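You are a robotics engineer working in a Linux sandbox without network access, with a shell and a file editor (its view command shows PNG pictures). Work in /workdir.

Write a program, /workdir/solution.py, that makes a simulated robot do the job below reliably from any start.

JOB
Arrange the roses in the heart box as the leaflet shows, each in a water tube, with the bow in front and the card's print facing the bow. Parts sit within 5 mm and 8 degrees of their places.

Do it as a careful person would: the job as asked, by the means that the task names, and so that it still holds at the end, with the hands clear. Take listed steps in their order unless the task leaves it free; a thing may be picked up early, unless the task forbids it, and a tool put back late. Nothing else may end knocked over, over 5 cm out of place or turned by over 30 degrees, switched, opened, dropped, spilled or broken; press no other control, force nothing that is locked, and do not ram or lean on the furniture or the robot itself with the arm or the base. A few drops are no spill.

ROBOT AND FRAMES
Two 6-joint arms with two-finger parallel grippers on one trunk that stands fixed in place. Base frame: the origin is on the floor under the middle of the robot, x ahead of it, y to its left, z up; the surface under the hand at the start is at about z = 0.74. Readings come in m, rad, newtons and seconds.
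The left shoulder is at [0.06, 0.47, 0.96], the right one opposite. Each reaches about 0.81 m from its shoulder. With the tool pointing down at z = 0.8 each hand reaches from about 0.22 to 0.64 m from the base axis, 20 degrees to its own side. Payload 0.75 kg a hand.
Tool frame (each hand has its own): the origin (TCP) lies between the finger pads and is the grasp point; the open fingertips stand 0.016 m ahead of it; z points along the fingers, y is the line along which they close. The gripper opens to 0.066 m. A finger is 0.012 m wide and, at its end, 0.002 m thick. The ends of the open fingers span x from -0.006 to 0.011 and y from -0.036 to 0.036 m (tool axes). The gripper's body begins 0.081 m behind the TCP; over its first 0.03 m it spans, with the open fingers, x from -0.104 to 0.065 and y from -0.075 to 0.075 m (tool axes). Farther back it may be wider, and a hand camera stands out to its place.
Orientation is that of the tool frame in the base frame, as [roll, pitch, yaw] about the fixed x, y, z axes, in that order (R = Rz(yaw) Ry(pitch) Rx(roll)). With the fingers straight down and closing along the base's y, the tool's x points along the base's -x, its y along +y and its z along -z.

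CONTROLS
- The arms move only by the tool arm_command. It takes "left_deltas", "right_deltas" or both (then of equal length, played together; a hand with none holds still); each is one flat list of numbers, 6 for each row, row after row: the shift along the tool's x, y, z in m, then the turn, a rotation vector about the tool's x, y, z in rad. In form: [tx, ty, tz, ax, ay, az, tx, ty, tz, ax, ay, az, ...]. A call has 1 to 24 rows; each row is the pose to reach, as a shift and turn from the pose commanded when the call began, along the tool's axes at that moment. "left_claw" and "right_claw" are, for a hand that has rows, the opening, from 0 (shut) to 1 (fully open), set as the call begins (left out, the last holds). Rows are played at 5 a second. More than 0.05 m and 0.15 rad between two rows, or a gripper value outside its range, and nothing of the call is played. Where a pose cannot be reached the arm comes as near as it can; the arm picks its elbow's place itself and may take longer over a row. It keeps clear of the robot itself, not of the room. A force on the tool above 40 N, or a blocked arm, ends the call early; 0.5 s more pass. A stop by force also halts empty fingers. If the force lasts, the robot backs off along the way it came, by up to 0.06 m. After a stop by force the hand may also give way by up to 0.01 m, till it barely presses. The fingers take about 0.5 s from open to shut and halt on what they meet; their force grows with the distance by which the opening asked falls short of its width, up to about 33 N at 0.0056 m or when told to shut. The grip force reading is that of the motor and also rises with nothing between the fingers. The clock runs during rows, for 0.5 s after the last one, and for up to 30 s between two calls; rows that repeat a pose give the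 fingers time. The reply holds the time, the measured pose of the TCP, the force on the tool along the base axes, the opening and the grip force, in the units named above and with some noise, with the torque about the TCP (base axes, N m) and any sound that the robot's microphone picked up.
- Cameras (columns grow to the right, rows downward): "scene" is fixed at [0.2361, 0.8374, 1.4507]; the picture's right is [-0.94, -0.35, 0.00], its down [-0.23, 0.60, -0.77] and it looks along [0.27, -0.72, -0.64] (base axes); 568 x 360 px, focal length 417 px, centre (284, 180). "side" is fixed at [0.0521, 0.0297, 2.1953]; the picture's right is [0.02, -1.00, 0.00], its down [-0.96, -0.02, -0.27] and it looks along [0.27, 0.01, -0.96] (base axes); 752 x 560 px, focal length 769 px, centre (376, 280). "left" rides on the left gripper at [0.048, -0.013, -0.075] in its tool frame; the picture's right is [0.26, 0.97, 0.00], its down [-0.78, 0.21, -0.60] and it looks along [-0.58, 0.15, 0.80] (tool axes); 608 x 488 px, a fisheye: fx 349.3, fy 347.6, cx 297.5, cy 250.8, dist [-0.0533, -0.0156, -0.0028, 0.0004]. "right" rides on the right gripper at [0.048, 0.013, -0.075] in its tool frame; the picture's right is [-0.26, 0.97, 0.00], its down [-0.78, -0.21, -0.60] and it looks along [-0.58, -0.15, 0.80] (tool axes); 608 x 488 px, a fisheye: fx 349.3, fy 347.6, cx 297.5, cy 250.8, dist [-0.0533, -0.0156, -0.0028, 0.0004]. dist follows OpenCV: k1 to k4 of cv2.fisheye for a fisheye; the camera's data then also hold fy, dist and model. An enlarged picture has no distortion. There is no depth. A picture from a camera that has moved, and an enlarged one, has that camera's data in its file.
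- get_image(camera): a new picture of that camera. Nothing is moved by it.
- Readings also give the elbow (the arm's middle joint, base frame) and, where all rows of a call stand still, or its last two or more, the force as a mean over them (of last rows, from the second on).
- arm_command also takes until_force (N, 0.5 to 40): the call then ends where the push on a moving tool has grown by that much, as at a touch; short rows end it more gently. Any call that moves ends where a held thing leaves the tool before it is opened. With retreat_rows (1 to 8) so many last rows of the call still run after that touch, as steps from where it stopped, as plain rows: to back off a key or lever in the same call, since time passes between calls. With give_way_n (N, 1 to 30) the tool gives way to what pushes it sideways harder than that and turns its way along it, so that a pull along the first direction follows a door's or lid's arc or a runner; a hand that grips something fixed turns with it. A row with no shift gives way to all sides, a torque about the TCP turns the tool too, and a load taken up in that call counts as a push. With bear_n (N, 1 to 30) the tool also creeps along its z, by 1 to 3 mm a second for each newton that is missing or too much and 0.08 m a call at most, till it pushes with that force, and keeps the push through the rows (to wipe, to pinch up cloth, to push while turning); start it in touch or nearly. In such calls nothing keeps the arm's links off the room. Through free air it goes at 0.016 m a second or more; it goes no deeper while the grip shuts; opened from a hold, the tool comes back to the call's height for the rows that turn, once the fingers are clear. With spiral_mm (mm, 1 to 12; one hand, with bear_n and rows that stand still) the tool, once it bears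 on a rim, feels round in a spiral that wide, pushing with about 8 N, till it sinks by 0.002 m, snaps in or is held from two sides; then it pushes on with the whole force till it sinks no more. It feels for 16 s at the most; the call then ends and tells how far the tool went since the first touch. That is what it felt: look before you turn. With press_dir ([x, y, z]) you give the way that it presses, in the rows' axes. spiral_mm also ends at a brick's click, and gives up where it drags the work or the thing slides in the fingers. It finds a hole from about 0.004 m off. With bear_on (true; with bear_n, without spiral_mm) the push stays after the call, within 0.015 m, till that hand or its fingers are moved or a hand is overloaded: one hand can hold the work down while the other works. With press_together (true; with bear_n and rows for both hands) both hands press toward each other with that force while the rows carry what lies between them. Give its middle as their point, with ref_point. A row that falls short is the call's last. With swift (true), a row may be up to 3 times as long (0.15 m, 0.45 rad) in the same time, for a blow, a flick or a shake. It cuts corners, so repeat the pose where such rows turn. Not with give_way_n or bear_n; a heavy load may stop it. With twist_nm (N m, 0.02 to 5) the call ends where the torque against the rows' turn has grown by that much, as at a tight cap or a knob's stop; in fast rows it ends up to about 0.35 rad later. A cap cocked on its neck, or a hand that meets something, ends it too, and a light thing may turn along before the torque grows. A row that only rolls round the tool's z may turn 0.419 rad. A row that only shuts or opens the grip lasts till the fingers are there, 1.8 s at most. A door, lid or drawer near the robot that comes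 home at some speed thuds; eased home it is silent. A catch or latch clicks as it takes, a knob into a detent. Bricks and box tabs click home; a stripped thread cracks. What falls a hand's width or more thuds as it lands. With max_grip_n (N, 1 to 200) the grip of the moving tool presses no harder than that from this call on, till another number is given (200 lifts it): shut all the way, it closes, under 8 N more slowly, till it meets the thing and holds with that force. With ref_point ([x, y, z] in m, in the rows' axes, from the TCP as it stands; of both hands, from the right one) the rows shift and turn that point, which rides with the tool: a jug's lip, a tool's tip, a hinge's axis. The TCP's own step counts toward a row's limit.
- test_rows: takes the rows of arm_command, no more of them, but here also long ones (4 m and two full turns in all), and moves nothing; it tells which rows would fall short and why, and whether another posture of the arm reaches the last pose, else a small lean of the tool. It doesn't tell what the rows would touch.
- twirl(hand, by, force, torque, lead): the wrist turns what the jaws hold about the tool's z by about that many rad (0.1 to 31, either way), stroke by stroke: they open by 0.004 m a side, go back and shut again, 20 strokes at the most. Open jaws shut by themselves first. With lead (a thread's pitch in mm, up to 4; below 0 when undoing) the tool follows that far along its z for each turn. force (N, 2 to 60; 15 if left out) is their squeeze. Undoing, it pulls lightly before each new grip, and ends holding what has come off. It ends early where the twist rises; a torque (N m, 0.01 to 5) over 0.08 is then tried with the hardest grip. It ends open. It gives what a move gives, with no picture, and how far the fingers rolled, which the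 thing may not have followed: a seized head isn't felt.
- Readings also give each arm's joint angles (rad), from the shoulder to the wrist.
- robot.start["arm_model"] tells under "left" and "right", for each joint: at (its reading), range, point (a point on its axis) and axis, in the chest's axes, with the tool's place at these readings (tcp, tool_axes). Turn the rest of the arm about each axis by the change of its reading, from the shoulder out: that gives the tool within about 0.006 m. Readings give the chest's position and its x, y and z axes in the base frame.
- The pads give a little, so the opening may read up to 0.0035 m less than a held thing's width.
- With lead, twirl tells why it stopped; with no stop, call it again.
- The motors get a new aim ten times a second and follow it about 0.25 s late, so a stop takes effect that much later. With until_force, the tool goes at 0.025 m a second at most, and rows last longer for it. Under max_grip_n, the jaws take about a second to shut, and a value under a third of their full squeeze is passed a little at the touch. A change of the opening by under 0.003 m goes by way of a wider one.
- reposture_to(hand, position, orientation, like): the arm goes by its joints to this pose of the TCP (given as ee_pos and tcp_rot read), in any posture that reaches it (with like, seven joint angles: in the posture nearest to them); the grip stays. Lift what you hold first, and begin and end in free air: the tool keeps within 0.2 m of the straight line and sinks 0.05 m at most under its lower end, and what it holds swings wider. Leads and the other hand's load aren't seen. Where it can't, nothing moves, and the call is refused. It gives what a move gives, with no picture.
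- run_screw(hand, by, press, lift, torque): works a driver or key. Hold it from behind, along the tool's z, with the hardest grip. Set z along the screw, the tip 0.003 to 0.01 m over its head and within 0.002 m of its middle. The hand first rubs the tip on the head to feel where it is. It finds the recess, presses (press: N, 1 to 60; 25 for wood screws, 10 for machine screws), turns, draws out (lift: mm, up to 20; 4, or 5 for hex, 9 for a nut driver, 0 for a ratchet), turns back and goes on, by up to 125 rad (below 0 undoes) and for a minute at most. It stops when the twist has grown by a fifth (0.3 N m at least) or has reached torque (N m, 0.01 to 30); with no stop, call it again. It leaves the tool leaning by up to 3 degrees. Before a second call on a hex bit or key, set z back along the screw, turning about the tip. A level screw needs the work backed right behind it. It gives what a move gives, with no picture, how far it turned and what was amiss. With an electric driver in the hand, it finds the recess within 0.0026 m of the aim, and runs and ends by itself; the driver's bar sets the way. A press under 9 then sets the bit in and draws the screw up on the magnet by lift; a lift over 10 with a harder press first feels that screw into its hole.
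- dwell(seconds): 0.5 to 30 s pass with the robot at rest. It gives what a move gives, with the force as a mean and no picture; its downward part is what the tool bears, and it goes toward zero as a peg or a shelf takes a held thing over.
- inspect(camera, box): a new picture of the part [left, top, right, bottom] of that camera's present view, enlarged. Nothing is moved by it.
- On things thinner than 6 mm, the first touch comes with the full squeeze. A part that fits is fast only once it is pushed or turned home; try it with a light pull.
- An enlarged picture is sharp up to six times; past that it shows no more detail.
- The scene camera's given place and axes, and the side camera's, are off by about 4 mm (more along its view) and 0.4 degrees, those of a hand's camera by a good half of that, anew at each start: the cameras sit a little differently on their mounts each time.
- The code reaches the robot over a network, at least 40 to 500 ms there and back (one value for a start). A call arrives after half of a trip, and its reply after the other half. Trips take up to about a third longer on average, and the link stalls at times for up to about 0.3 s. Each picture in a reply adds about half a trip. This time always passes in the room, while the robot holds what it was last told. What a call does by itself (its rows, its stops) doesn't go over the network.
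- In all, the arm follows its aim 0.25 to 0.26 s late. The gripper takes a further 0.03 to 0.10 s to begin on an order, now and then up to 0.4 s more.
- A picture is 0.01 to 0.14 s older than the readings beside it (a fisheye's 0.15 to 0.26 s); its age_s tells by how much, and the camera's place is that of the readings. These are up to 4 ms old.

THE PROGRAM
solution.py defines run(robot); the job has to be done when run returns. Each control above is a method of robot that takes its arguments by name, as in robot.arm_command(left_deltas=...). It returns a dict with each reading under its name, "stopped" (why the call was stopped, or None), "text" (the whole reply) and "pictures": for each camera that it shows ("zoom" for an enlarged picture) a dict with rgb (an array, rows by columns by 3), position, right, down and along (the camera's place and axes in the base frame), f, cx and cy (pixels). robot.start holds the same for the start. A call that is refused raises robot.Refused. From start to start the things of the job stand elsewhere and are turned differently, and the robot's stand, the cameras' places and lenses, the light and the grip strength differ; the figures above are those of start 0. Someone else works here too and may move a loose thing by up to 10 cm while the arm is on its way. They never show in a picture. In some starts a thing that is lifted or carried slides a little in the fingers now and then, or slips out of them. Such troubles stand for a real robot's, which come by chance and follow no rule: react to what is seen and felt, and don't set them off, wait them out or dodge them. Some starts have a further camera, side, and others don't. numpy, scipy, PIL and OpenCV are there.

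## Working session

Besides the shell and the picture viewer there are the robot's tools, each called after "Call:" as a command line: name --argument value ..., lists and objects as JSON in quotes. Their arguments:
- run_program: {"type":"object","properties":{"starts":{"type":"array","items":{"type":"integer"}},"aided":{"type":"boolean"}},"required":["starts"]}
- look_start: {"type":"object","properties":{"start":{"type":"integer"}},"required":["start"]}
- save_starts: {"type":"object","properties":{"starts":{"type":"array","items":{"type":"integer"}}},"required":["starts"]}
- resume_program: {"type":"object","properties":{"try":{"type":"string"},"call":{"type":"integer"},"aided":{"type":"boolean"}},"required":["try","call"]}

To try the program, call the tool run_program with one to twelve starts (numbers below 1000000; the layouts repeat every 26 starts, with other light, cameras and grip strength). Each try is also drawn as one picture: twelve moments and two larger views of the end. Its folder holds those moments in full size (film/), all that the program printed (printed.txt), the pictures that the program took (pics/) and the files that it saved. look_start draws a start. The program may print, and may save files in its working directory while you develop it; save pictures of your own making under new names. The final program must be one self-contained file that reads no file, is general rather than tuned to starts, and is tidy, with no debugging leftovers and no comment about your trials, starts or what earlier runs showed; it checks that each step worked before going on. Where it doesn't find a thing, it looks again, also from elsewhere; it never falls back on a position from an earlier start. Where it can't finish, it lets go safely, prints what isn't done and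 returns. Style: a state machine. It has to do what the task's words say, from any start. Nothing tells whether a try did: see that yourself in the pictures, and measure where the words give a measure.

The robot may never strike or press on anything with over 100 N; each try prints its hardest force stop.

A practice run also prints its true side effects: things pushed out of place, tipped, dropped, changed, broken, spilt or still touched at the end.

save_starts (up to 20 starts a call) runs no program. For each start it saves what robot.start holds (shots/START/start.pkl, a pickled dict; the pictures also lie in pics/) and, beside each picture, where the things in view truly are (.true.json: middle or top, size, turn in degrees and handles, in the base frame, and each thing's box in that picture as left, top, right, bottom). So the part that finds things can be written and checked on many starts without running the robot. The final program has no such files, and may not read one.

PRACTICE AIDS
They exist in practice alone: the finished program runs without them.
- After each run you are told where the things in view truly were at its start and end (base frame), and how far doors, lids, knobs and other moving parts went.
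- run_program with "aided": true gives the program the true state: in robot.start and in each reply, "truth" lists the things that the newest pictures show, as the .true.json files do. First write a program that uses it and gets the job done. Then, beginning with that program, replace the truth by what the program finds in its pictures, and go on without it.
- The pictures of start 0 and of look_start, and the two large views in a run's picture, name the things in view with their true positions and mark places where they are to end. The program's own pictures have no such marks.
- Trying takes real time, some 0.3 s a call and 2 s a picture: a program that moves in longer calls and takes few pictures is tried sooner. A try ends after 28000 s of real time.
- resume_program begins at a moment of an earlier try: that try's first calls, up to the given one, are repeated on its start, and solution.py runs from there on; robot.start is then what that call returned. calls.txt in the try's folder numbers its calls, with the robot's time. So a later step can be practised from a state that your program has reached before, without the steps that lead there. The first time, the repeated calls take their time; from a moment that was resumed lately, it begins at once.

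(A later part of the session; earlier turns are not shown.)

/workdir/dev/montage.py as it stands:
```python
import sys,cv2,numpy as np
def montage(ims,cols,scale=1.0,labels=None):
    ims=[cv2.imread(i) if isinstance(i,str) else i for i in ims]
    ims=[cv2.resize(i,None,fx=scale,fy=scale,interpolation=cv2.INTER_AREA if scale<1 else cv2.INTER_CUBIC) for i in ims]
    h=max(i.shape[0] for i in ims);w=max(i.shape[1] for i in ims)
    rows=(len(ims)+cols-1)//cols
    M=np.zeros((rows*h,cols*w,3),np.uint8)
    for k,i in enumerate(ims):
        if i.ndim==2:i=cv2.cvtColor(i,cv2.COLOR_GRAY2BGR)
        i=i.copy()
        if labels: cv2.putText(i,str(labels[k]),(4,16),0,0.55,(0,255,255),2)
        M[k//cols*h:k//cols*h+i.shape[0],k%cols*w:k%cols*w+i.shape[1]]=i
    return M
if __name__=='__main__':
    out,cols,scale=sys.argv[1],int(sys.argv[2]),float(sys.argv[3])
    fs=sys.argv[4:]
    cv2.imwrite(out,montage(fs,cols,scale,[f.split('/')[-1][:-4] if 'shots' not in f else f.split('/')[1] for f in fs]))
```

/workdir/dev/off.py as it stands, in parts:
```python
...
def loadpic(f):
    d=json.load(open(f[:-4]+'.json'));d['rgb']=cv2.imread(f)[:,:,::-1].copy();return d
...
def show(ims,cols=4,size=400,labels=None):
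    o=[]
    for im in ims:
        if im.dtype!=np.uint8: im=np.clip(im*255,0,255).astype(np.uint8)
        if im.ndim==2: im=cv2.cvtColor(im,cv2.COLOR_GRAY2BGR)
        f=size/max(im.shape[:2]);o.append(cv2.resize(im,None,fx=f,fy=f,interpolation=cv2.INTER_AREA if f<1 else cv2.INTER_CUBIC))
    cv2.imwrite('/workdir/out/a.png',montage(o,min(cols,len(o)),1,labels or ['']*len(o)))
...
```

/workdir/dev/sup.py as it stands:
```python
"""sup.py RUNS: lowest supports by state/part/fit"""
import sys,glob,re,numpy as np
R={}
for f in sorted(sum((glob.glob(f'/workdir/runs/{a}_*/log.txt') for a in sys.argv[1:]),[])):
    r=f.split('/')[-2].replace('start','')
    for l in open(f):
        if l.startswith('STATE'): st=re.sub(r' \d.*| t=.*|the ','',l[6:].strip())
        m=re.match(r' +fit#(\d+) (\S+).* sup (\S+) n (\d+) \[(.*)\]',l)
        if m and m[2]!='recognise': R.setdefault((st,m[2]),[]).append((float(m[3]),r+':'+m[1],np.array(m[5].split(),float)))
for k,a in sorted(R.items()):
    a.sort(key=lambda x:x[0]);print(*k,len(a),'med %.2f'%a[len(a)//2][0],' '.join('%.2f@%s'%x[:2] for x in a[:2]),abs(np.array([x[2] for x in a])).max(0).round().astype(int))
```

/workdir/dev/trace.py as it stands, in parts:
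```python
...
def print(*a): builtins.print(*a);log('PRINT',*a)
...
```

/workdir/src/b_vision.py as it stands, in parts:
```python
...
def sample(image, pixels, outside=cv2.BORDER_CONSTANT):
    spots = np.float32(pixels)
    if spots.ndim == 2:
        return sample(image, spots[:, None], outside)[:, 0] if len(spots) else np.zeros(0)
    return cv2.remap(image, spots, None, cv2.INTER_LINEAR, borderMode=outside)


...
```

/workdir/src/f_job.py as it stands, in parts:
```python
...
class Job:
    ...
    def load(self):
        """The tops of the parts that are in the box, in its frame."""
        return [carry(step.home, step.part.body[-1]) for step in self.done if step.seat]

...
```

View /workdir/out/a.png

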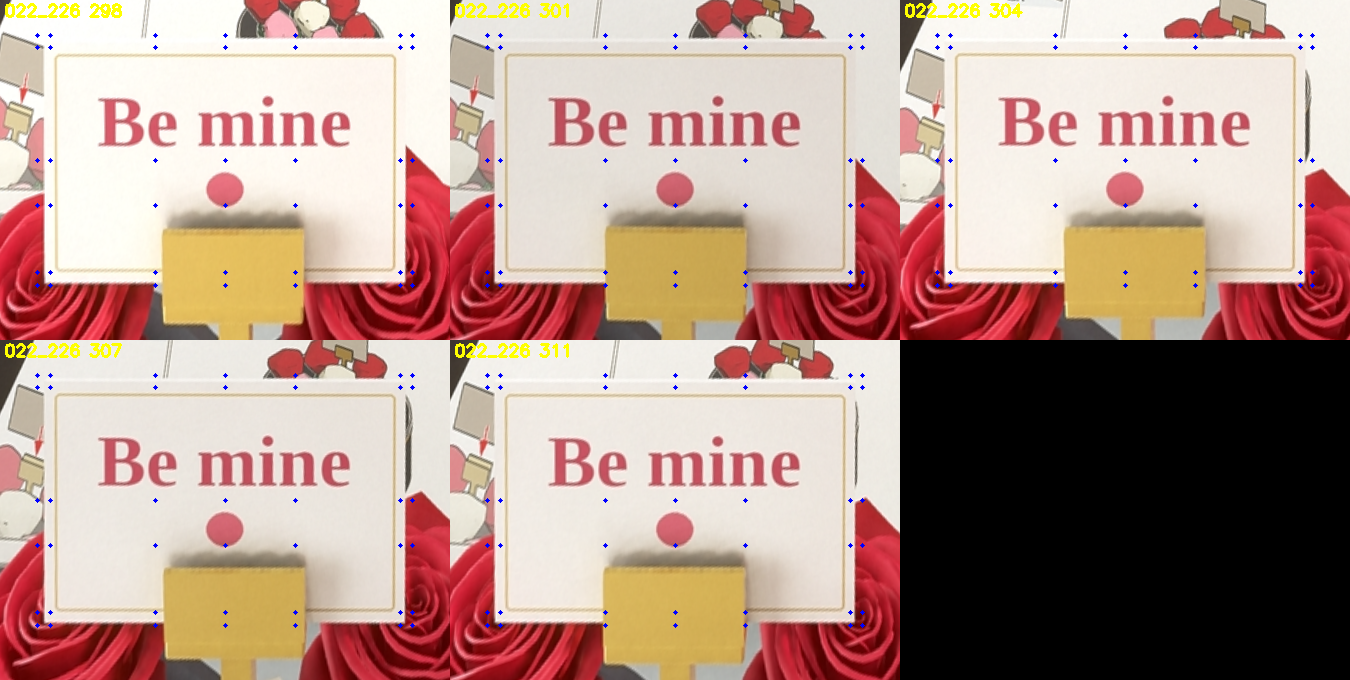

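```bash
cd /workdir && cat src/b_arm.py src/c_find.py src/d_calibrate.py; cat dev/mk.sh; cat dev/trace.py
```

```text
# ---------------------------------------------------------------- an arm

class Arm:
    """One arm with its camera. Poses are true ones: the joints' zero errors are taken out."""

    UPPER, CROOK, FORE, HAND = 0.3, 0.0595, 0.3, 0.1998
    STRETCH = 0.59
    SPAN = 66 * MM

    def __init__(self, robot, name):
        self.robot, self.name = robot, name
        self.shoulder = np.add(robot.start["chest position"], robot.start["arm_model"][name]["point"][1])
        self.senses = np.array([-1, 1, 1, -1, 1, -1] if name == "left" else [1] * 6)
        self.note(robot.start)
        self.command = self.read
        self.zero = np.zeros(6)
        self.trim = np.zeros(6)
        self.camera = robot.start["pictures"][name]
        self.mount = self.given_mount = inv(self.read) @ camera_pose(self.camera)
        self.gains = np.ones(3)
        self.knows_fingers = False

    def note(self, reply):
        self.read = frame(reply[self.name + "_ee_pos"], Rotation.from_euler("xyz", reply[self.name + "_tcp_rot"]).as_rotvec())
        self.gap = reply[self.name + "_finger_gap"]

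    def joints(self, pose):
        wrist = self.wrist(pose)
        upper, crook = np.hypot(self.UPPER, self.CROOK), np.arctan2(self.CROOK, self.UPPER)
        bend = np.arccos(np.clip((wrist @ wrist - upper ** 2 - self.FORE ** 2) / (2 * upper * self.FORE), -1, 1))
        lift = np.arctan2(norm(wrist[:2]), wrist[2]) - np.arctan2(self.FORE * np.sin(bend), upper + self.FORE * np.cos(bend))
        forearm = Rotation.from_euler("ZY", [heading(wrist), lift + bend])
        return np.r_[heading(wrist), lift - crook, bend + crook, (forearm.inv() * Rotation.from_matrix(pose[:3, :3])).as_euler("ZYZ")]

    def forward(self, q):
        return (frame(self.shoulder, (0, 0, q[0])) @ frame(turn=(0, q[1], 0)) @ frame((self.CROOK, 0, self.UPPER), (0, q[2], 0))
                @ frame((0, 0, self.FORE), (0, 0, q[3])) @ frame(turn=(0, q[4], 0)) @ frame((0, 0, self.HAND), (0, 0, q[5])))

    def wrist(self, pose):
        return pose[:3, 3] - self.HAND * pose[:3, 2] - self.shoulder

    def corrected(self, read):
        return self.forward(self.joints(read) + self.zero)

    @property
    def pose(self):
        return self.corrected(self.read)

    def bearing(self, point):
        return heading(point[:2] - self.shoulder[:2])

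    def reaches(self, pose):
        return norm(self.wrist(pose)) <= self.STRETCH and self.joints(pose)[1] < 1.19

    def leaned(self, pose, angle, about=None):
        """The pose with the wrist leaning toward the shoulder."""
        about = pose[:3, 3] if about is None else about
        return frame(about, unit(np.cross(about - self.shoulder, UP)) * angle) @ shifted(pose, -about)

    def within_reach(self, pose):
        for _ in range(60):
            if not self.reaches(pose):
                pose = self.leaned(pose, DEG)
        return pose

    def line(self, start, end, speed, ease):
        """Poses along a straight line, with the wrist turning the way that its joints allow."""
        first, last = self.joints(start), self.joints(end)
        length = norm((end - start)[:3, 3])
        turn = max(abs(last - first)[3:].max(), norm(twist(inv(start) @ end)[3:]))
        marks = list(np.linspace(0, 1, int(max(length / (0.2 * speed), turn / 0.13)) + 2)[1:])
        span = max(length, 0.2 * turn)
        if ease and span / len(marks) > 8 * MM:
            marks.insert(-1, 1 - 3 * MM / span)
        for mark in marks:
            pose, straight = self.forward(first + mark * (last - first)), start + mark * (end - start)
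            pose = frame(turn=swing(pose[:3, 2], straight[:3, 2])) @ pose
            pose[:3, 3] = straight[:3, 3]
            yield pose

    def play(self, poses, **options):
        """Sends poses as rows."""
        fine = []
        for start, end in zip([self.command] + poses, poses):
            step = twist(inv(start) @ end)
            count = int(max(norm(step[:3]) / 0.048, norm(step[3:]) / 0.145)) + 1
            fine += [start @ frame(step[:3] * k / count, step[3:] * k / count) for k in range(1, count + 1)]
        for first in range(0, len(fine), 24):
            batch = fine[first:first + 24]
            rows = np.ravel([twist(inv(self.command) @ pose) for pose in batch]).tolist()
            reply = self.robot.arm_command(**{self.name + "_deltas": rows}, **options)
            self.note(reply)
            self.command = batch[-1]
            if reply["stopped"] or "out of reach" in reply["text"]:
                self.command = self.read
                raise Trouble(f"the {self.name} arm stopped: {reply['stopped'] or 'out of reach'}")

    def regain(self):
        """In free air, gives the arm its usual posture and a command that is known exactly."""
        pose = self.command = self.within_reach(self.read)
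        self.note(self.robot.reposture_to(hand=self.name, position=pose[:3, 3].tolist(),
                                          orientation=Rotation.from_matrix(pose[:3, :3]).as_euler("xyz").tolist(),
                                          like=np.insert(self.joints(pose) * self.senses, 2, 0).tolist()))
        self.trim[:] = 0

    def lags(self, q):
        """How far the joints rest behind their command, by sag and friction, after turning back and after turning on."""
        reach, slope = norm(self.wrist(self.forward(q))[:2]), q[1] + q[2]
        sag = [0, 4.8 - 52 * reach, -8 * np.sin(slope), 11.5 * np.sin(slope) * np.sin(q[3]) * np.sin(q[4]),
               -11.5 * (np.cos(slope) * np.sin(q[4]) + np.sin(slope) * np.cos(q[3]) * np.cos(q[4])), 0]
        return (sag + np.outer([-1, 1], [2.6, 0.6 + 31 * reach, 6.5, 2.8, 3, 2.9])) * 1e-3 + self.trim

    def move(self, *targets, speed=0.22, free=True, **options):
        """Goes through the targets, leading each joint by its lag; in free air it learns what is left of that nearby."""
        path = [self.pose]
        for target in targets:
            path += self.line(path[-1], target, speed, target is targets[-1])
        self.trim *= np.exp(-norm((path[-1] - path[0])[:3, 3]) / 0.1)
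        aim, rest, way, poses = self.joints(self.command), self.joints(self.read), np.zeros(6), []
        for pose in path[1:]:
            goal = self.joints(pose) - self.zero
            lags = self.lags(goal)
            moves = (abs(goal - rest) > 1e-3) | ((goal - rest) * way > 0)
            way, rest = np.where(moves, np.sign(goal - rest), way), np.where(moves, goal, rest)
            aim = np.where(moves, goal + np.where(way > 0, lags[1], lags[0]), np.clip(aim, *(rest + lags)))
            poses.append(self.forward(aim))
        self.play(poses, **options)
        if free:
            self.trim = np.clip(self.trim + 0.4 * abs(way) * (rest - self.joints(self.read)), -0.01, 0.01)

    def settle(self, target, tolerance=1.3 * MM):
        for _ in range(4):
            if norm((self.pose - target)[:3, 3] * [1, 1, 0.7]) > tolerance:
                self.move(target, speed=0.03)

    def opening(self, gap):
        return {self.name + "_claw": min(gap / self.SPAN, 1.0)}

    def grip(self, gap, rows=3, **options):
        self.play([self.command] * rows, **self.opening(gap), **options)

    def look(self, points=None, margin=15 * MM):
        """The camera's picture, or an enlarged one of some points."""
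        if points is None:
            return View(self, self.robot.get_image(camera=self.name)["pictures"][self.name])
        whole = View(self, self.camera, self.read)
        pixels = whole.project(np.array(points))
        half = np.clip(np.ptp(pixels, axis=0).max() / 2 + margin * whole.scale(np.mean(points, 0)), 45, 240)
        centre = np.clip((pixels.min(0) + pixels.max(0)) / 2, half, whole.size - half)
        box = [int(edge) for edge in np.r_[centre - half, centre + half]]
        return View(self, self.robot.inspect(camera=self.name, box=box)["pictures"]["zoom"])
# ---------------------------------------------------------------- what the things on the table look like

LOOSE = np.r_[[20 * MM] * 3, [4 * DEG] * 3]
ON_TABLE = np.r_[10 * MM, 10 * MM, 2 * MM, 0, 0, 4 * DEG]
WIDE = np.array([7, 5, 3, 1.5]) * MM


def finger_edges(view, image, pose):
    return [line_edges(view, image, pose, np.multiply(start, mirror), np.multiply(end, mirror), count)
            for start, end, count in FINGER_LINES for mirror in ([MM, MM, MM], [MM, -MM, MM])]


def visible(edges, pose, solids):
    """The edges that the solids do not hide."""
    hidden = edges[0].view.cover(carry(pose, solid) for solid in solids)
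    return [unhidden(part, pose, hidden) for part in edges]


def wood_edges(view, pose, size, load):
    outline = outline_edges(view, view.warm, pose, [block(size[0], size[1], 0, size[2])], size.max() / 15)
    return visible([outline], pose, load)


def full_rack_edges(view, pose):
    tubes = [solid for hole in TUBE_HOLES for solid in tube_solids(hole, 20 * MM)]
    return [outline_edges(view, view.green, pose, tubes, 4 * MM)] + rack_edges(view, pose)


def rack_edges(view, pose):
    return wood_edges(view, pose, TUBE_RACK, [cylinder(12 * MM, 20 * MM, 77 * MM) + hole for hole in TUBE_HOLES])


def rose_rack_edges(view, pose):
    return wood_edges(view, pose, ROSE_RACK, [bloom_solid(hole, 4 * MM) for hole in ROSE_HOLES])


def pick_block_edges(view, pose):
    load = [block(10 * MM, 36 * MM, 85 * MM, 115 * MM) + BOW_HOLE, block(6 * MM, 17 * MM, 125 * MM, 150 * MM) + HOLDER_HOLE]
    return wood_edges(view, pose, PICK_BLOCK, load)


def card_block_edges(view, pose):
    card = outline_edges(view, view.colour, pose, [CARD_SOLID + UP * CARD_MIDDLE], 3 * MM)
    return wood_edges(view, pose, CARD_BLOCK, [block(39 * MM, 2 * MM, 15 * MM, 60 * MM)]) + [only(card, card.points[:, 2] > CARD_BLOCK[2])]


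def socket_edges(view, pose):
    return [loop_edges(view, -view.light, pose, circle(7.95 * MM, 37.8 * MM, socket, 16)) for socket in SOCKETS]


def insert_edges(view, pose):
    plate = loop_edges(view, view.light, pose, heart(65.5 * MM, 3 * MM, 4 * MM))
    return socket_edges(view, pose) + visible([plate], pose, [cylinder(13 * MM, 0, 42 * MM, socket) for socket in SOCKETS])


def box_edges(view, pose):
    """The rim: its inner edge where the wall's outside faces the camera, else its outer edge."""
    edges = []
    for radius, side in ((67.3 * MM, 1), (70.3 * MM, -1)):
        rim = heart(radius, BOX_RIM, 4 * MM)
        outward = np.cross(unit(np.roll(rim, -1, 0) - np.roll(rim, 1, 0)), UP)
        facing = np.sum(outward * unit(carry(inv(pose), view.eye) - rim), 1)
        edges.append(only(loop_edges(view, -view.light, pose, rim), side * facing > 0.03))
    return edges


def box_change(before, after, box, rose_rack):
    """The share of the ground about the box's near side that has turned dark or light between two pictures."""
    ground = carry(box, np.vstack([heart(radius * MM, 0) for radius in range(50, 101, 5)]))
    ground = ground[norm(ground - after.eye, axis=1) < norm(box[:3, 3] - after.eye)]
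    blooms = sample(after.cover(carry(rose_rack, bloom_solid(hole, 6 * MM)) for hole in ROSE_HOLES), after.project(ground))
    return np.mean((abs(np.subtract(*(sample(view.dark, view.project(ground)) for view in (before, after)))) > 0.5) & (blooms == 0))


def wood_layers(plan, view, size):
    wood = plan.footprint(view, view.warm, size[2])
    return [(sign * wood, resample(rectangle(*(size[:2] - sign * 5 * MM), 0), size[:2].sum() / 8)) for sign in (1, -1)]


def spot_full_rack(view, plan):
    layers = []
    for height in (45 * MM, 60 * MM, 77 * MM):
        green = np.prod(plan.level(view, view.green, TABLE + height), 0)
        layers.append((plan.mean(green, 6 * MM) - plan.mean(green, 22 * MM, 12 * MM), TUBE_HOLES))
    return [plan.search(layers, np.arange(-90, 90, 3) * DEG)]


def spot_rack(view, plan):
    return [plan.search(wood_layers(plan, view, TUBE_RACK), np.arange(-90, 90, 3) * DEG)]


def spot_rose_rack(view, plan):
    return [plan.search(wood_layers(plan, view, ROSE_RACK), np.arange(-45, 45, 2) * DEG)]


def spot_pick_block(view, plan):
    layers = wood_layers(plan, view, PICK_BLOCK)
    for hole, height in ((BOW_HOLE, 113 * MM), (HOLDER_HOLE, 145 * MM)):
        gold = plan.mean(np.prod(plan.level(view, view.gold, TABLE + height), 0), 4 * MM)
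        layers.append((2 * np.minimum(gold, 0.4), hole + np.outer([-1, 0, 1], [0, 9 * MM, 0])))
    return [plan.search(layers, np.arange(0, 360, 4) * DEG)]


def spot_card_block(view, plan):
    return [plan.search(wood_layers(plan, view, CARD_BLOCK), np.arange(first, first + 45, 5) * DEG) for first in range(-180, 0, 45)]


def spot_insert(view, plan):
    light, seen = plan.level(view, view.light, TABLE + 39 * MM)
    holes = np.clip(plan.mean(light, 14 * MM, 9 * MM) - plan.mean(light, 6 * MM), -0.2, 0.3) * (plan.mean(seen, 14 * MM) > 0.95)
    white = plan.contrast(*plan.level(view, view.light, TABLE + 3 * MM), 0.1)
    layers = [(3 * holes, SOCKETS), (white, heart(60 * MM, 0, 18 * MM)), (-white, heart(71 * MM, 0, 20 * MM))]
    return [plan.search(layers, np.arange(first, first + 90, 4) * DEG) for first in range(0, 360, 90)]


def spot_box(view, plan):
    white = 3 * plan.contrast(*plan.level(view, view.light, TABLE + BOX_RIM), 0.15) - plan.footprint(view, view.dark, BOX_RIM)
    layers = [(-white, heart(62 * MM, 0, 18 * MM)), (white, heart(78 * MM, 0, 20 * MM))]
    return [plan.search(layers, np.arange(first, first + 120, 4) * DEG) for first in (-60, 60, 180)]


Sight = namedtuple("Sight", "spot edges middle distance score")
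SIGHTS = {
    "tubes": Sight(spot_full_rack, full_rack_edges, (0, 0, 0.04), 0.28, 0.3),
    "tube rack": Sight(spot_rack, rack_edges, (0, 0, 0.03), 0.30, 0.2),
    "rose rack": Sight(spot_rose_rack, rose_rack_edges, (0, 0, 0.08), 0.38, 0.2),
    "pick block": Sight(spot_pick_block, pick_block_edges, (0, 0, 0.08), 0.30, 0.3),
    "card block": Sight(spot_card_block, card_block_edges, (0, 0, 0.03), 0.28, 0.25),
    "insert": Sight(spot_insert, insert_edges, (-0.03, 0, 0.02), 0.32, 0.08),
    "box": Sight(spot_box, box_edges, (-0.03, 0, 0.08), 0.33, 0.15),
}


def recognise(view, name, slack=ON_TABLE, near=None, load=()):
    """The best fit of a thing, near a pose or anywhere in a picture, or None. It may bear a load of solids."""
    sight = SIGHTS[name]
    plan = Plan(view.on_level(view.centre * [1, 0.7], TABLE), 0.27, 3 * MM) if near is None else Plan(near[:3, 3], 0.27, 3 * MM, 0.14)
    guesses = [guess for score, guess in sight.spot(view, plan) if score > sight.score] + ([] if near is None else [near])
    fits = [fit_shape(lambda pose: visible(sight.edges(view, pose), pose, load), guess, slack, WIDE) for guess in guesses]
    return max((fit for fit in fits if fit.support > 0.58 and fit.count > 30), key=lambda fit: fit.support, default=None)
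# ---------------------------------------------------------------- calibration

def learn_camera(arm, views):
    """Takes the colour cast from the grey of the table, and the camera's seat from where it shows the fingers."""
    pixels = np.vstack([view.raw[view.clear > 0][::9] for view in views]) + 1.0
    casts = np.log(pixels.mean(1, keepdims=True) / pixels)[(pixels.min(1) > 50) & (pixels.max(1) < 245)]
    cast = np.median(casts, 0)
    for _ in range(8):
        cast = np.average(casts, 0, np.exp(-(norm(casts - cast, axis=1) / 0.05) ** 2) + 1e-9)
    arm.gains = np.exp(cast)
    stack = np.array([view.colour for view in views])
    still, view = np.dstack([stack.mean(0), stack.std(0).sum(2)]), views[0]
    shifts = sorted(product(range(-6, 7, 3), range(-6, 7, 3), range(-8, 9, 4)), key=norm)
    fit = best_fit(lambda pose: finger_edges(view, still, pose), [view.tool @ frame(np.multiply(shift, MM)) for shift in shifts],
                   slack(4, 4, 4, 0, 0, 0), 0.97, reaches=np.array([4, 3, 2, 1, 1]) * MM, behind_fingers=False)
    if fit.support < 0.85:
        raise Trouble(f"the {arm.name} camera does not show its fingers")
    arm.mount, arm.knows_fingers = inv(fit.pose) @ view.pose, True


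def learn_joints(arms, sightings):
    """Finds the joints' zero errors with which all sightings of a thing agree and put it flat on the table.

    A sighting is the thing's name, the view, and the thing's pose in the tool's frame. Gives the worst miss.
    """
    guesses = {name: level(view.tool @ local) for name, view, local in sightings}
    spread = np.tile([1.2, 0.6, 0.8, 3, 2, 3], len(arms)) * DEG
    middle = frame(UP * 40 * MM)

    def misses(state):
        for arm, zero in zip(arms, state[:len(spread)].reshape(-1, 6)):
            arm.zero = zero.copy()
        moves = dict(zip(guesses, state[len(spread):].reshape(-1, 3)))
        return np.array([twist(inv(guesses[name] @ flat(*moves[name], 0) @ middle) @ view.arm.corrected(view.read) @ local @ middle)
                         for name, view, local in sightings]) / [0.5 * MM, 0.5 * MM, 0.7 * MM, 0.4 * DEG, 0.4 * DEG, 0.2 * DEG]

    state = np.zeros(len(spread) + 3 * len(guesses))
    for loss in ("linear", "soft_l1"):
        state = least_squares(lambda state: np.r_[misses(state).ravel(), state[:len(spread)] / spread], state,
                              loss=loss, f_scale=2.0, x_scale=0.01, max_nfev=30, ftol=1e-4).x
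    return misses(state)
#!/bin/bash
# usage: mk.sh [extra files]
cd /workdir; for f in src/*.py; do cat $f; echo; echo; done > solution.py; for f in "$@"; do cat $f; done >> solution.py; python3 -m py_compile solution.py

# ---- dev instrumentation (appended for practice runs only)
import builtins,json,traceback,pickle,sys,time
np.set_printoptions(suppress=True,linewidth=200,precision=1)
_f=open('log.txt','w');_S=dict(t=0,pic=0,truth=None,call=0);_FITS=[]
def log(*a): builtins.print(*a,file=_f,flush=True)
def print(*a): builtins.print(*a);log('PRINT',*a)
def vv(T): return twist(T)*np.r_[[1e3]*3,[1/DEG]*3]
def err(a,T): return np.r_[(a.pose-T)[:3,3]*1e3,twist(a.pose@inv(T))[3:]/DEG].round(1)
class _Robot:
    def __init__(s,r): s.r=r;s.start=r.start;s.Refused=r.Refused;s.seen={}
    def __getattr__(s,k):
        def f(**kw):
            o=getattr(s.r,k)(**kw);_S['t']=o.get('time',_S['t']);_S['call']+=1
            for p in (o.get('pictures') or {}).values(): _S['pic']+=1;p['n']=_S['pic']
            if o.get('stopped'): log('  STOPPED call',_S['call'],o['stopped'][:120])
            for l in o.get('text','').split('\n'):
                if k in('arm_command','reposture_to') and l.strip() and not l.startswith(('left_','right_','time','chest')) and 'joints allow' not in l: log('  TEXT',_S['t'],l[:200])
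            if o.get('truth'): _S['truth']=o['truth']
            return o
        return f
_fit=fit_shape
def fit_shape(shape,guess,*a,**k):
    F=_fit(shape,guess,*a,**k);E=shape(F.pose);v=E[0].view;fr=sys._getframe(1)
    while fr.f_code.co_name.startswith('<'): fr=fr.f_back
    who=fr.f_code.co_name
    if who in('learn_camera','best_fit') or (who=='recognise' and F.support<.45): return F
    return _rec(F,E,guess,who+' '+str(fr.f_locals.get('name','')))
def _rec(F,E,guess,who):
    v=E[0].view
    _FITS.append(dict(who=who,pic=v.picture.get('n'),px=np.vstack([v.project(carry(F.pose,e.points)) for e in E if e.view is v]).astype('f4'),support=F.support,guess=guess,pose=F.pose,arm=(v.arm.name,v.arm.zero,v.arm.mount,v.arm.gains,v.gap,v.arm.given_mount),state=_S.get('state')))
    log('    fit#%d'%(len(_FITS)-1),who,'sup %.2f n %d'%(F.support,F.count),vv(inv(guess)@F.pose));return F
if 'best_fit' in globals():
    _best=best_fit
    def best_fit(shape,guesses,*a,**k):
        guesses=list(guesses);F=_best(shape,guesses,*a,**k);return _rec(F,shape(F.pose),guesses[0],sys._getframe(1).f_code.co_name)
_bc=shows_rose
def shows_rose(view,P,col,hid):
    c=_bc(view,P,col,hid)
    _rec(Fit(P,tints(view,carry(P,patch(.018,.007)))[col],100*sum(tints(view,carry(P,patch(.007,hid-ROSE.length))).values()),0),[Edges(view,0,circle(.025,.005),0)],P,'bloom %s'%col)
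    return c
def _wrap(cls,name,after):
    f=getattr(cls,name)
    def g(s,*a,**k):
        r=f(s,*a,**k);after(s,r,*a,**k);return r
    g.__name__=name;setattr(cls,name,g)
_wrap(Arm,'move',lambda s,r,*T,**k:(k.get('free',True) is False or norm(err(s,T[-1])[:3])>4) and log('    move',s.name,sys._getframe(3).f_code.co_name,err(s,T[-1]),'gap %.1f'%(s.gap*1e3)))
_wrap(Arm,'settle',lambda s,r,T,*a,**k:log('    settle',err(s,T)))
_wrap(Arm,'grip',lambda s,r,g,*a,**k:g==0 and log('    grip %.1f'%(s.gap*1e3)))
_wrap(Hand,'is_in',lambda s,r,*a:r or log('    NOT IN'))
_J=[]
_wrap(Arm,'play',lambda s,r,P,**k:_J.append((s.name,_S['t'],np.array([s.joints(p) for p in P[-3:]]),s.joints(s.read),getattr(getattr(s,'part',0),'name',None),sys._getframe(2).f_locals.get('free'),r)))
_lj=learn_joints
def learn_joints(arms,S):
    m=_lj(arms,S);log('  zero',[a.zero/DEG for a in arms],'rms',np.sqrt((m**2).mean(0)),len(S));return m
import io
_ST={}
class _P(pickle.Pickler):
    def persistent_id(s,o):
        if isinstance(o,_Robot): return 'robot'
        if isinstance(o,View): return 'view'
        if isinstance(o,Step): return 'step:'+o.name
        if isinstance(o,np.ndarray) and o.shape==(488,608,3): return 'rgb'
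        if isinstance(o,(Part,type,type(log))):
            for k,v in globals().items():
                if v is o: return k
def _dump(o):
    b=io.BytesIO();_P(b).dump({k:(('hand',vars(v)) if isinstance(v,Hand) else v) for k,v in vars(o).items()});return b.getvalue()
_init=Job.__init__
def _restore(job,robot,b):
    global Hand
    H=Hand;Hand=lambda *a:None;_init(job,robot);Hand=H;steps={s.name:s for s in job.steps}
    class U(pickle.Unpickler):
        def persistent_load(s,k): return robot if k=='robot' else None if k=='view' else steps[k[5:]] if k[:5]=='step:' else np.zeros((488,608,3),'u1') if k=='rgb' else globals()[k]
    for k,v in U(io.BytesIO(b)).load().items():
        if type(v) is tuple and v and type(v[0]) is str and v[0]=='hand': h=Hand.__new__(Hand);vars(h).update(v[1]);v=h
        setattr(job,k,v)
    job.glimpse=job.right.look()
def _state(name):
    f=getattr(Job,name)
    def g(s):
        _S['state']=name;log('STATE',name,s.steps[0].name if s.steps else '','t=%.0f'%_S['t'],'call',_S['call'],'cpu %.0f'%time.process_time(),'MB',__import__('resource').getrusage(0).ru_maxrss>>10)
        _ST[_S['call']]=name,_dump(s);pickle.dump(_ST,open('states.pkl','wb'))
        try: r=f(s)
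        except Trouble as t: log('  TROUBLE',t);raise
        finally: pickle.dump(_FITS,open('fits.pkl','wb'));pickle.dump(_J,open('joints.pkl','wb'))
        return HOOK(s,name,r)
    g.__name__=name;setattr(Job,name,g)
def HOOK(job,name,r): return r
for _n in list(vars(Job)):
    if _n in('survey','find_card','give_up') or _n.split('_')[0] in('take','set','lend','check','recover','lay','pass','rescue','review'): _state(_n)
def truthlog(robot,*w,cam='scene'):
    for t in robot.get_image(camera=cam).get('truth') or []:
        if any(k in t['name'] for k in w): log('  TRUTH',t['name'],t['centre'],t['yaw'],t['tilt'],t['foot_top_z'])
_run=run
def run(robot):
    try: _run(_Robot(robot));log('END t=%.0f'%_S['t'])
    except Exception: log('CRASH',traceback.format_exc()[-700:])
    pickle.dump(_FITS,open('fits.pkl','wb'))
_bch=box_change
def box_change(*a):
    c=_bch(*a);log('    change %.3f pic %d'%(c,_S['pic']));return c
_wrap(Job,'plan_relay',lambda s,r,g:log('    relay',vv(inv(s.at['tube rack'])@r[0]),round(r[1]/DEG),vv(g.hold)))
```

```bash
cd /workdir && python3 dev/sup.py 022; df -h /workdir | tail -1; ls runs | tail -30
```

```text
check_insert insert check_insert 10 med 0.99 0.97@022_228:85 0.98@022_223:91 [3 5 2 0 1 1]
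check_part bow misfit 10 med 0.92 0.86@022_223:294 0.87@022_242:285 [3 2 2 1 0 1]
check_part card card_in_clip 38 med 0.81 0.62@022_223:304 0.63@022_225:299 [9 4 5 0 7 4]
check_part card examine 10 med 0.88 0.71@022_223:305 0.74@022_239:306 [4 6 0 1 0 4]
check_part card holder misfit 10 med 0.86 0.79@022_222:141 0.82@022_228:140 [4 2 4 2 1 2]
check_part rose bloom 80 med 0.99 0.86@022_222:220 0.88@022_222:155 [0 0 0 0 0 0]
check_part tube misfit 81 med 0.81 0.63@022_222:101 0.63@022_225:98 [ 0  1 27  1  0  0]
find_card card examine 10 med 0.75 0.71@022_239:299 0.72@022_224:298 [6 4 0 1 1 1]
lay_insert insert lay_insert 10 med 0.99 0.90@022_227:81 0.91@022_246:65 [1 1 1 0 2 2]
pass_rose rose find_mouth 64 med 1.00 0.80@022_246:194 0.93@022_224:165 [5 4 0 0 0 0]
pass_rose rose fit_held 127 med 1.00 0.53@022_242:207 0.59@022_242:142 [0 2 0 2 2 0]
pass_rose rose show 38 med 0.88 0.76@022_228:251 0.77@022_223:258 [7 1 5 4 4 0]
recover bow find_box 10 med 0.22 0.15@022_223:285 0.16@022_226:281 [7 3 0 0 0 2]
recover card card_in_clip 2 med 0.87 0.74@022_226:311 0.87@022_226:310 [3 3 2 0 4 2]
recover card find_box 1 med 0.64 0.64@022_226:309 [2 1 0 0 0 1]
recover rose find_box 30 med 0.90 0.09@022_223:236 0.11@022_226:231 [7 3 4 0 0 3]
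recover tube find_box 10 med 0.09 0.02@022_227:101 0.06@022_246:85 [3 6 0 0 0 3]
set_part bow find_mouth 10 med 0.82 0.64@022_223:292 0.67@022_228:285 [2 4 0 0 0 0]
set_part bow fit_held 20 med 0.88 0.51@022_222:289 0.59@022_225:288 [0 0 0 2 2 0]
set_part card find_mouth 10 med 0.94 0.88@022_223:301 0.89@022_222:296 [7 2 0 0 0 0]
set_part card fit_held 20 med 1.00 0.86@022_224:300 0.88@022_227:291 [ 3  1  2  3 10  1]
set_part card holder find_mouth 10 med 0.91 0.83@022_222:139 0.85@022_242:134 [1 4 0 0 0 0]
set_part card holder fit_held 20 med 0.89 0.78@022_222:140 0.79@022_228:139 [0 0 4 1 1 2]
set_part rose find_mouth 80 med 1.00 0.66@022_225:201 0.83@022_222:204 [4 3 0 0 0 0]
set_part rose fit_held 80 med 0.94 0.62@022_242:254 0.72@022_222:239 [0 2 0 2 1 0]
set_part rose stalk_enters 80 med 1.00 0.51@022_222:219 0.53@022_224:223 [3 2 0 0 0 0]
set_part tube find_mouth 80 med 0.98 0.65@022_225:86 0.65@022_225:114 [4 2 0 0 0 0]
set_part tube fit_held 160 med 0.77 0.55@022_228:132 0.62@022_226:113 [0 2 3 4 3 0]
survey insert learn_camera 20 med 1.00 0.99@022_222:0 0.99@022_224:0 [4 2 9 0 0 0]
take_card card examine 10 med 1.00 0.77@022_223:299 0.77@022_225:294 [7 2 0 2 1 1]
take_insert insert lift_insert 10 med 0.96 0.94@022_224:85 0.96@022_222:81 [2 2 2 0 0 0]
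take_over_rose rose find_leaning 100 med 0.92 0.55@022_246:153 0.57@022_246:237 [1 0 3 0 8 0]
take_over_rose rose find_mouth 200 med 1.00 0.00@022_246:198 0.00@022_246:231 [5 4 0 0 0 0]
take_pick bow examine 10 med 0.92 0.88@022_225:279 0.90@022_222:280 [2 4 0 1 1 1]
take_pick card holder examine 10 med 0.95 0.92@022_246:118 0.93@022_239:140 [3 2 0 1 1 3]
take_rose rose bloom 80 med 0.99 0.85@022_223:163 0.86@022_225:155 [0 0 0 0 0 0]
take_rose rose find_standing 80 med 0.91 0.00@022_222:159 0.00@022_222:224 [4 7 0 1 0 0]
take_tube tube examine 80 med 0.96 0.82@022_227:85 0.83@022_224:106 [2 3 0 1 1 0]
/dev/vda        252G   11G   71G  13% /
020_start202
020_start203
020_start204
020_start205
020_start206
020_start207
020_start208
020_start209
020_start210
020_start211
021_start212
021_start213
021_start214
021_start215
021_start216
021_start217
021_start218
021_start219
021_start220
021_start221
022_start222
022_start223
022_start224
022_start225
022_start226
022_start227
022_start228
022_start239
022_start242
022_start246
```

```bash
cd /workdir && ls shots/3 shots/3/pics && python3 - <<'E'
import json,glob
for s in (0,3):
    f=glob.glob(f'shots/{s}/pics/*scene*.true.json')[0]
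    d=json.load(open(f));d=d if isinstance(d,list) else d.get('things',d)
    print([ (t['name']) for t in d])
E
cat dev/ends.py; ls runs | sed 's/.*start//' | awk '{print $1%26}' | sort -n | uniq | tr '\n' ' '
```

```text
shots/3:
pics
start.pkl

shots/3/pics:
000_left.json
000_left.png
000_left.true.json
000_right.json
000_right.png
000_right.true.json
000_scene.json
000_scene.png
000_scene.true.json
000_side.json
000_side.png
000_side.true.json
['heart box', 'tube insert', 'capped water tube', 'short red rose', 'capped water tube', 'short pink rose', 'capped water tube', 'short pink rose', 'capped water tube', 'short white rose', 'capped water tube', 'short red rose', 'capped water tube', 'short red rose', 'capped water tube', 'short red rose']
['heart box', 'tube insert', 'capped water tube', 'short red rose', 'capped water tube', 'short pink rose', 'capped water tube', 'short pink rose', 'capped water tube', 'short white rose', 'capped water tube', 'short red rose', 'capped water tube', 'short red rose', 'capped water tube', 'short red rose']
exec(open('/workdir/dev/off.py').read())
ims=[];L=[]
for r in runs(*sys.argv[1:]):
    FS,P=rundata(r);C=[F for F in FS if F['who']=='card_in_clip']
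    print(r,[(vv(inv(a['pose'])@b['pose']).round(1).tolist(),'%.2f %.2f'%(a['support'],b['support'])) for a,b in zip(C[::2],C[1::2])])
    ims.append(cv2.imread(P[-1])[0:290,130:480]);L.append(r)
show(ims,5,330,L)
0 1 2 3 4 5 6 7 8 9 10 11 12 13 14 15 16 17 18 19 20 21 22 23 24 25 
```

```bash
cd /workdir && cat > dev/t68.py <<'E'
exec(open('/workdir/dev/off.py').read())
ims=[];L=[]
for s in range(26):
    cam='side' if os.path.exists(f'shots/{s}/pics/000_side.png') else 'scene'
    best=None
    for cam in ('side','scene'):
        f=f'shots/{s}/pics/000_{cam}.png'
        if not os.path.exists(f): continue
        p=loadpic(f);tr=json.load(open(f'shots/{s}/pics/000_scene.true.json'));tr=tr if isinstance(tr,list) else tr['things']
        c=tr[0].get('centre') or tr[0].get('middle')
        X,Y=np.meshgrid(c[0]+np.arange(.45,.1,-.001),c[1]+np.arange(.25,-.25,-.001),indexing='ij')
        P=np.dstack([X,Y,0*X+.741])-p['position'];l=P@np.array([p['right'],p['down'],p['along']]).T
        im=sample(p['rgb'],l[...,:2]/l[...,2:]*p['f']+[p['cx'],p['cy']])[:,:,::-1].copy()
        ims.append(im);L.append(f'{s} {cam}');break
show(ims,6,300,L)
E
python3 dev/t68.py
```

```text
(no output)
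```

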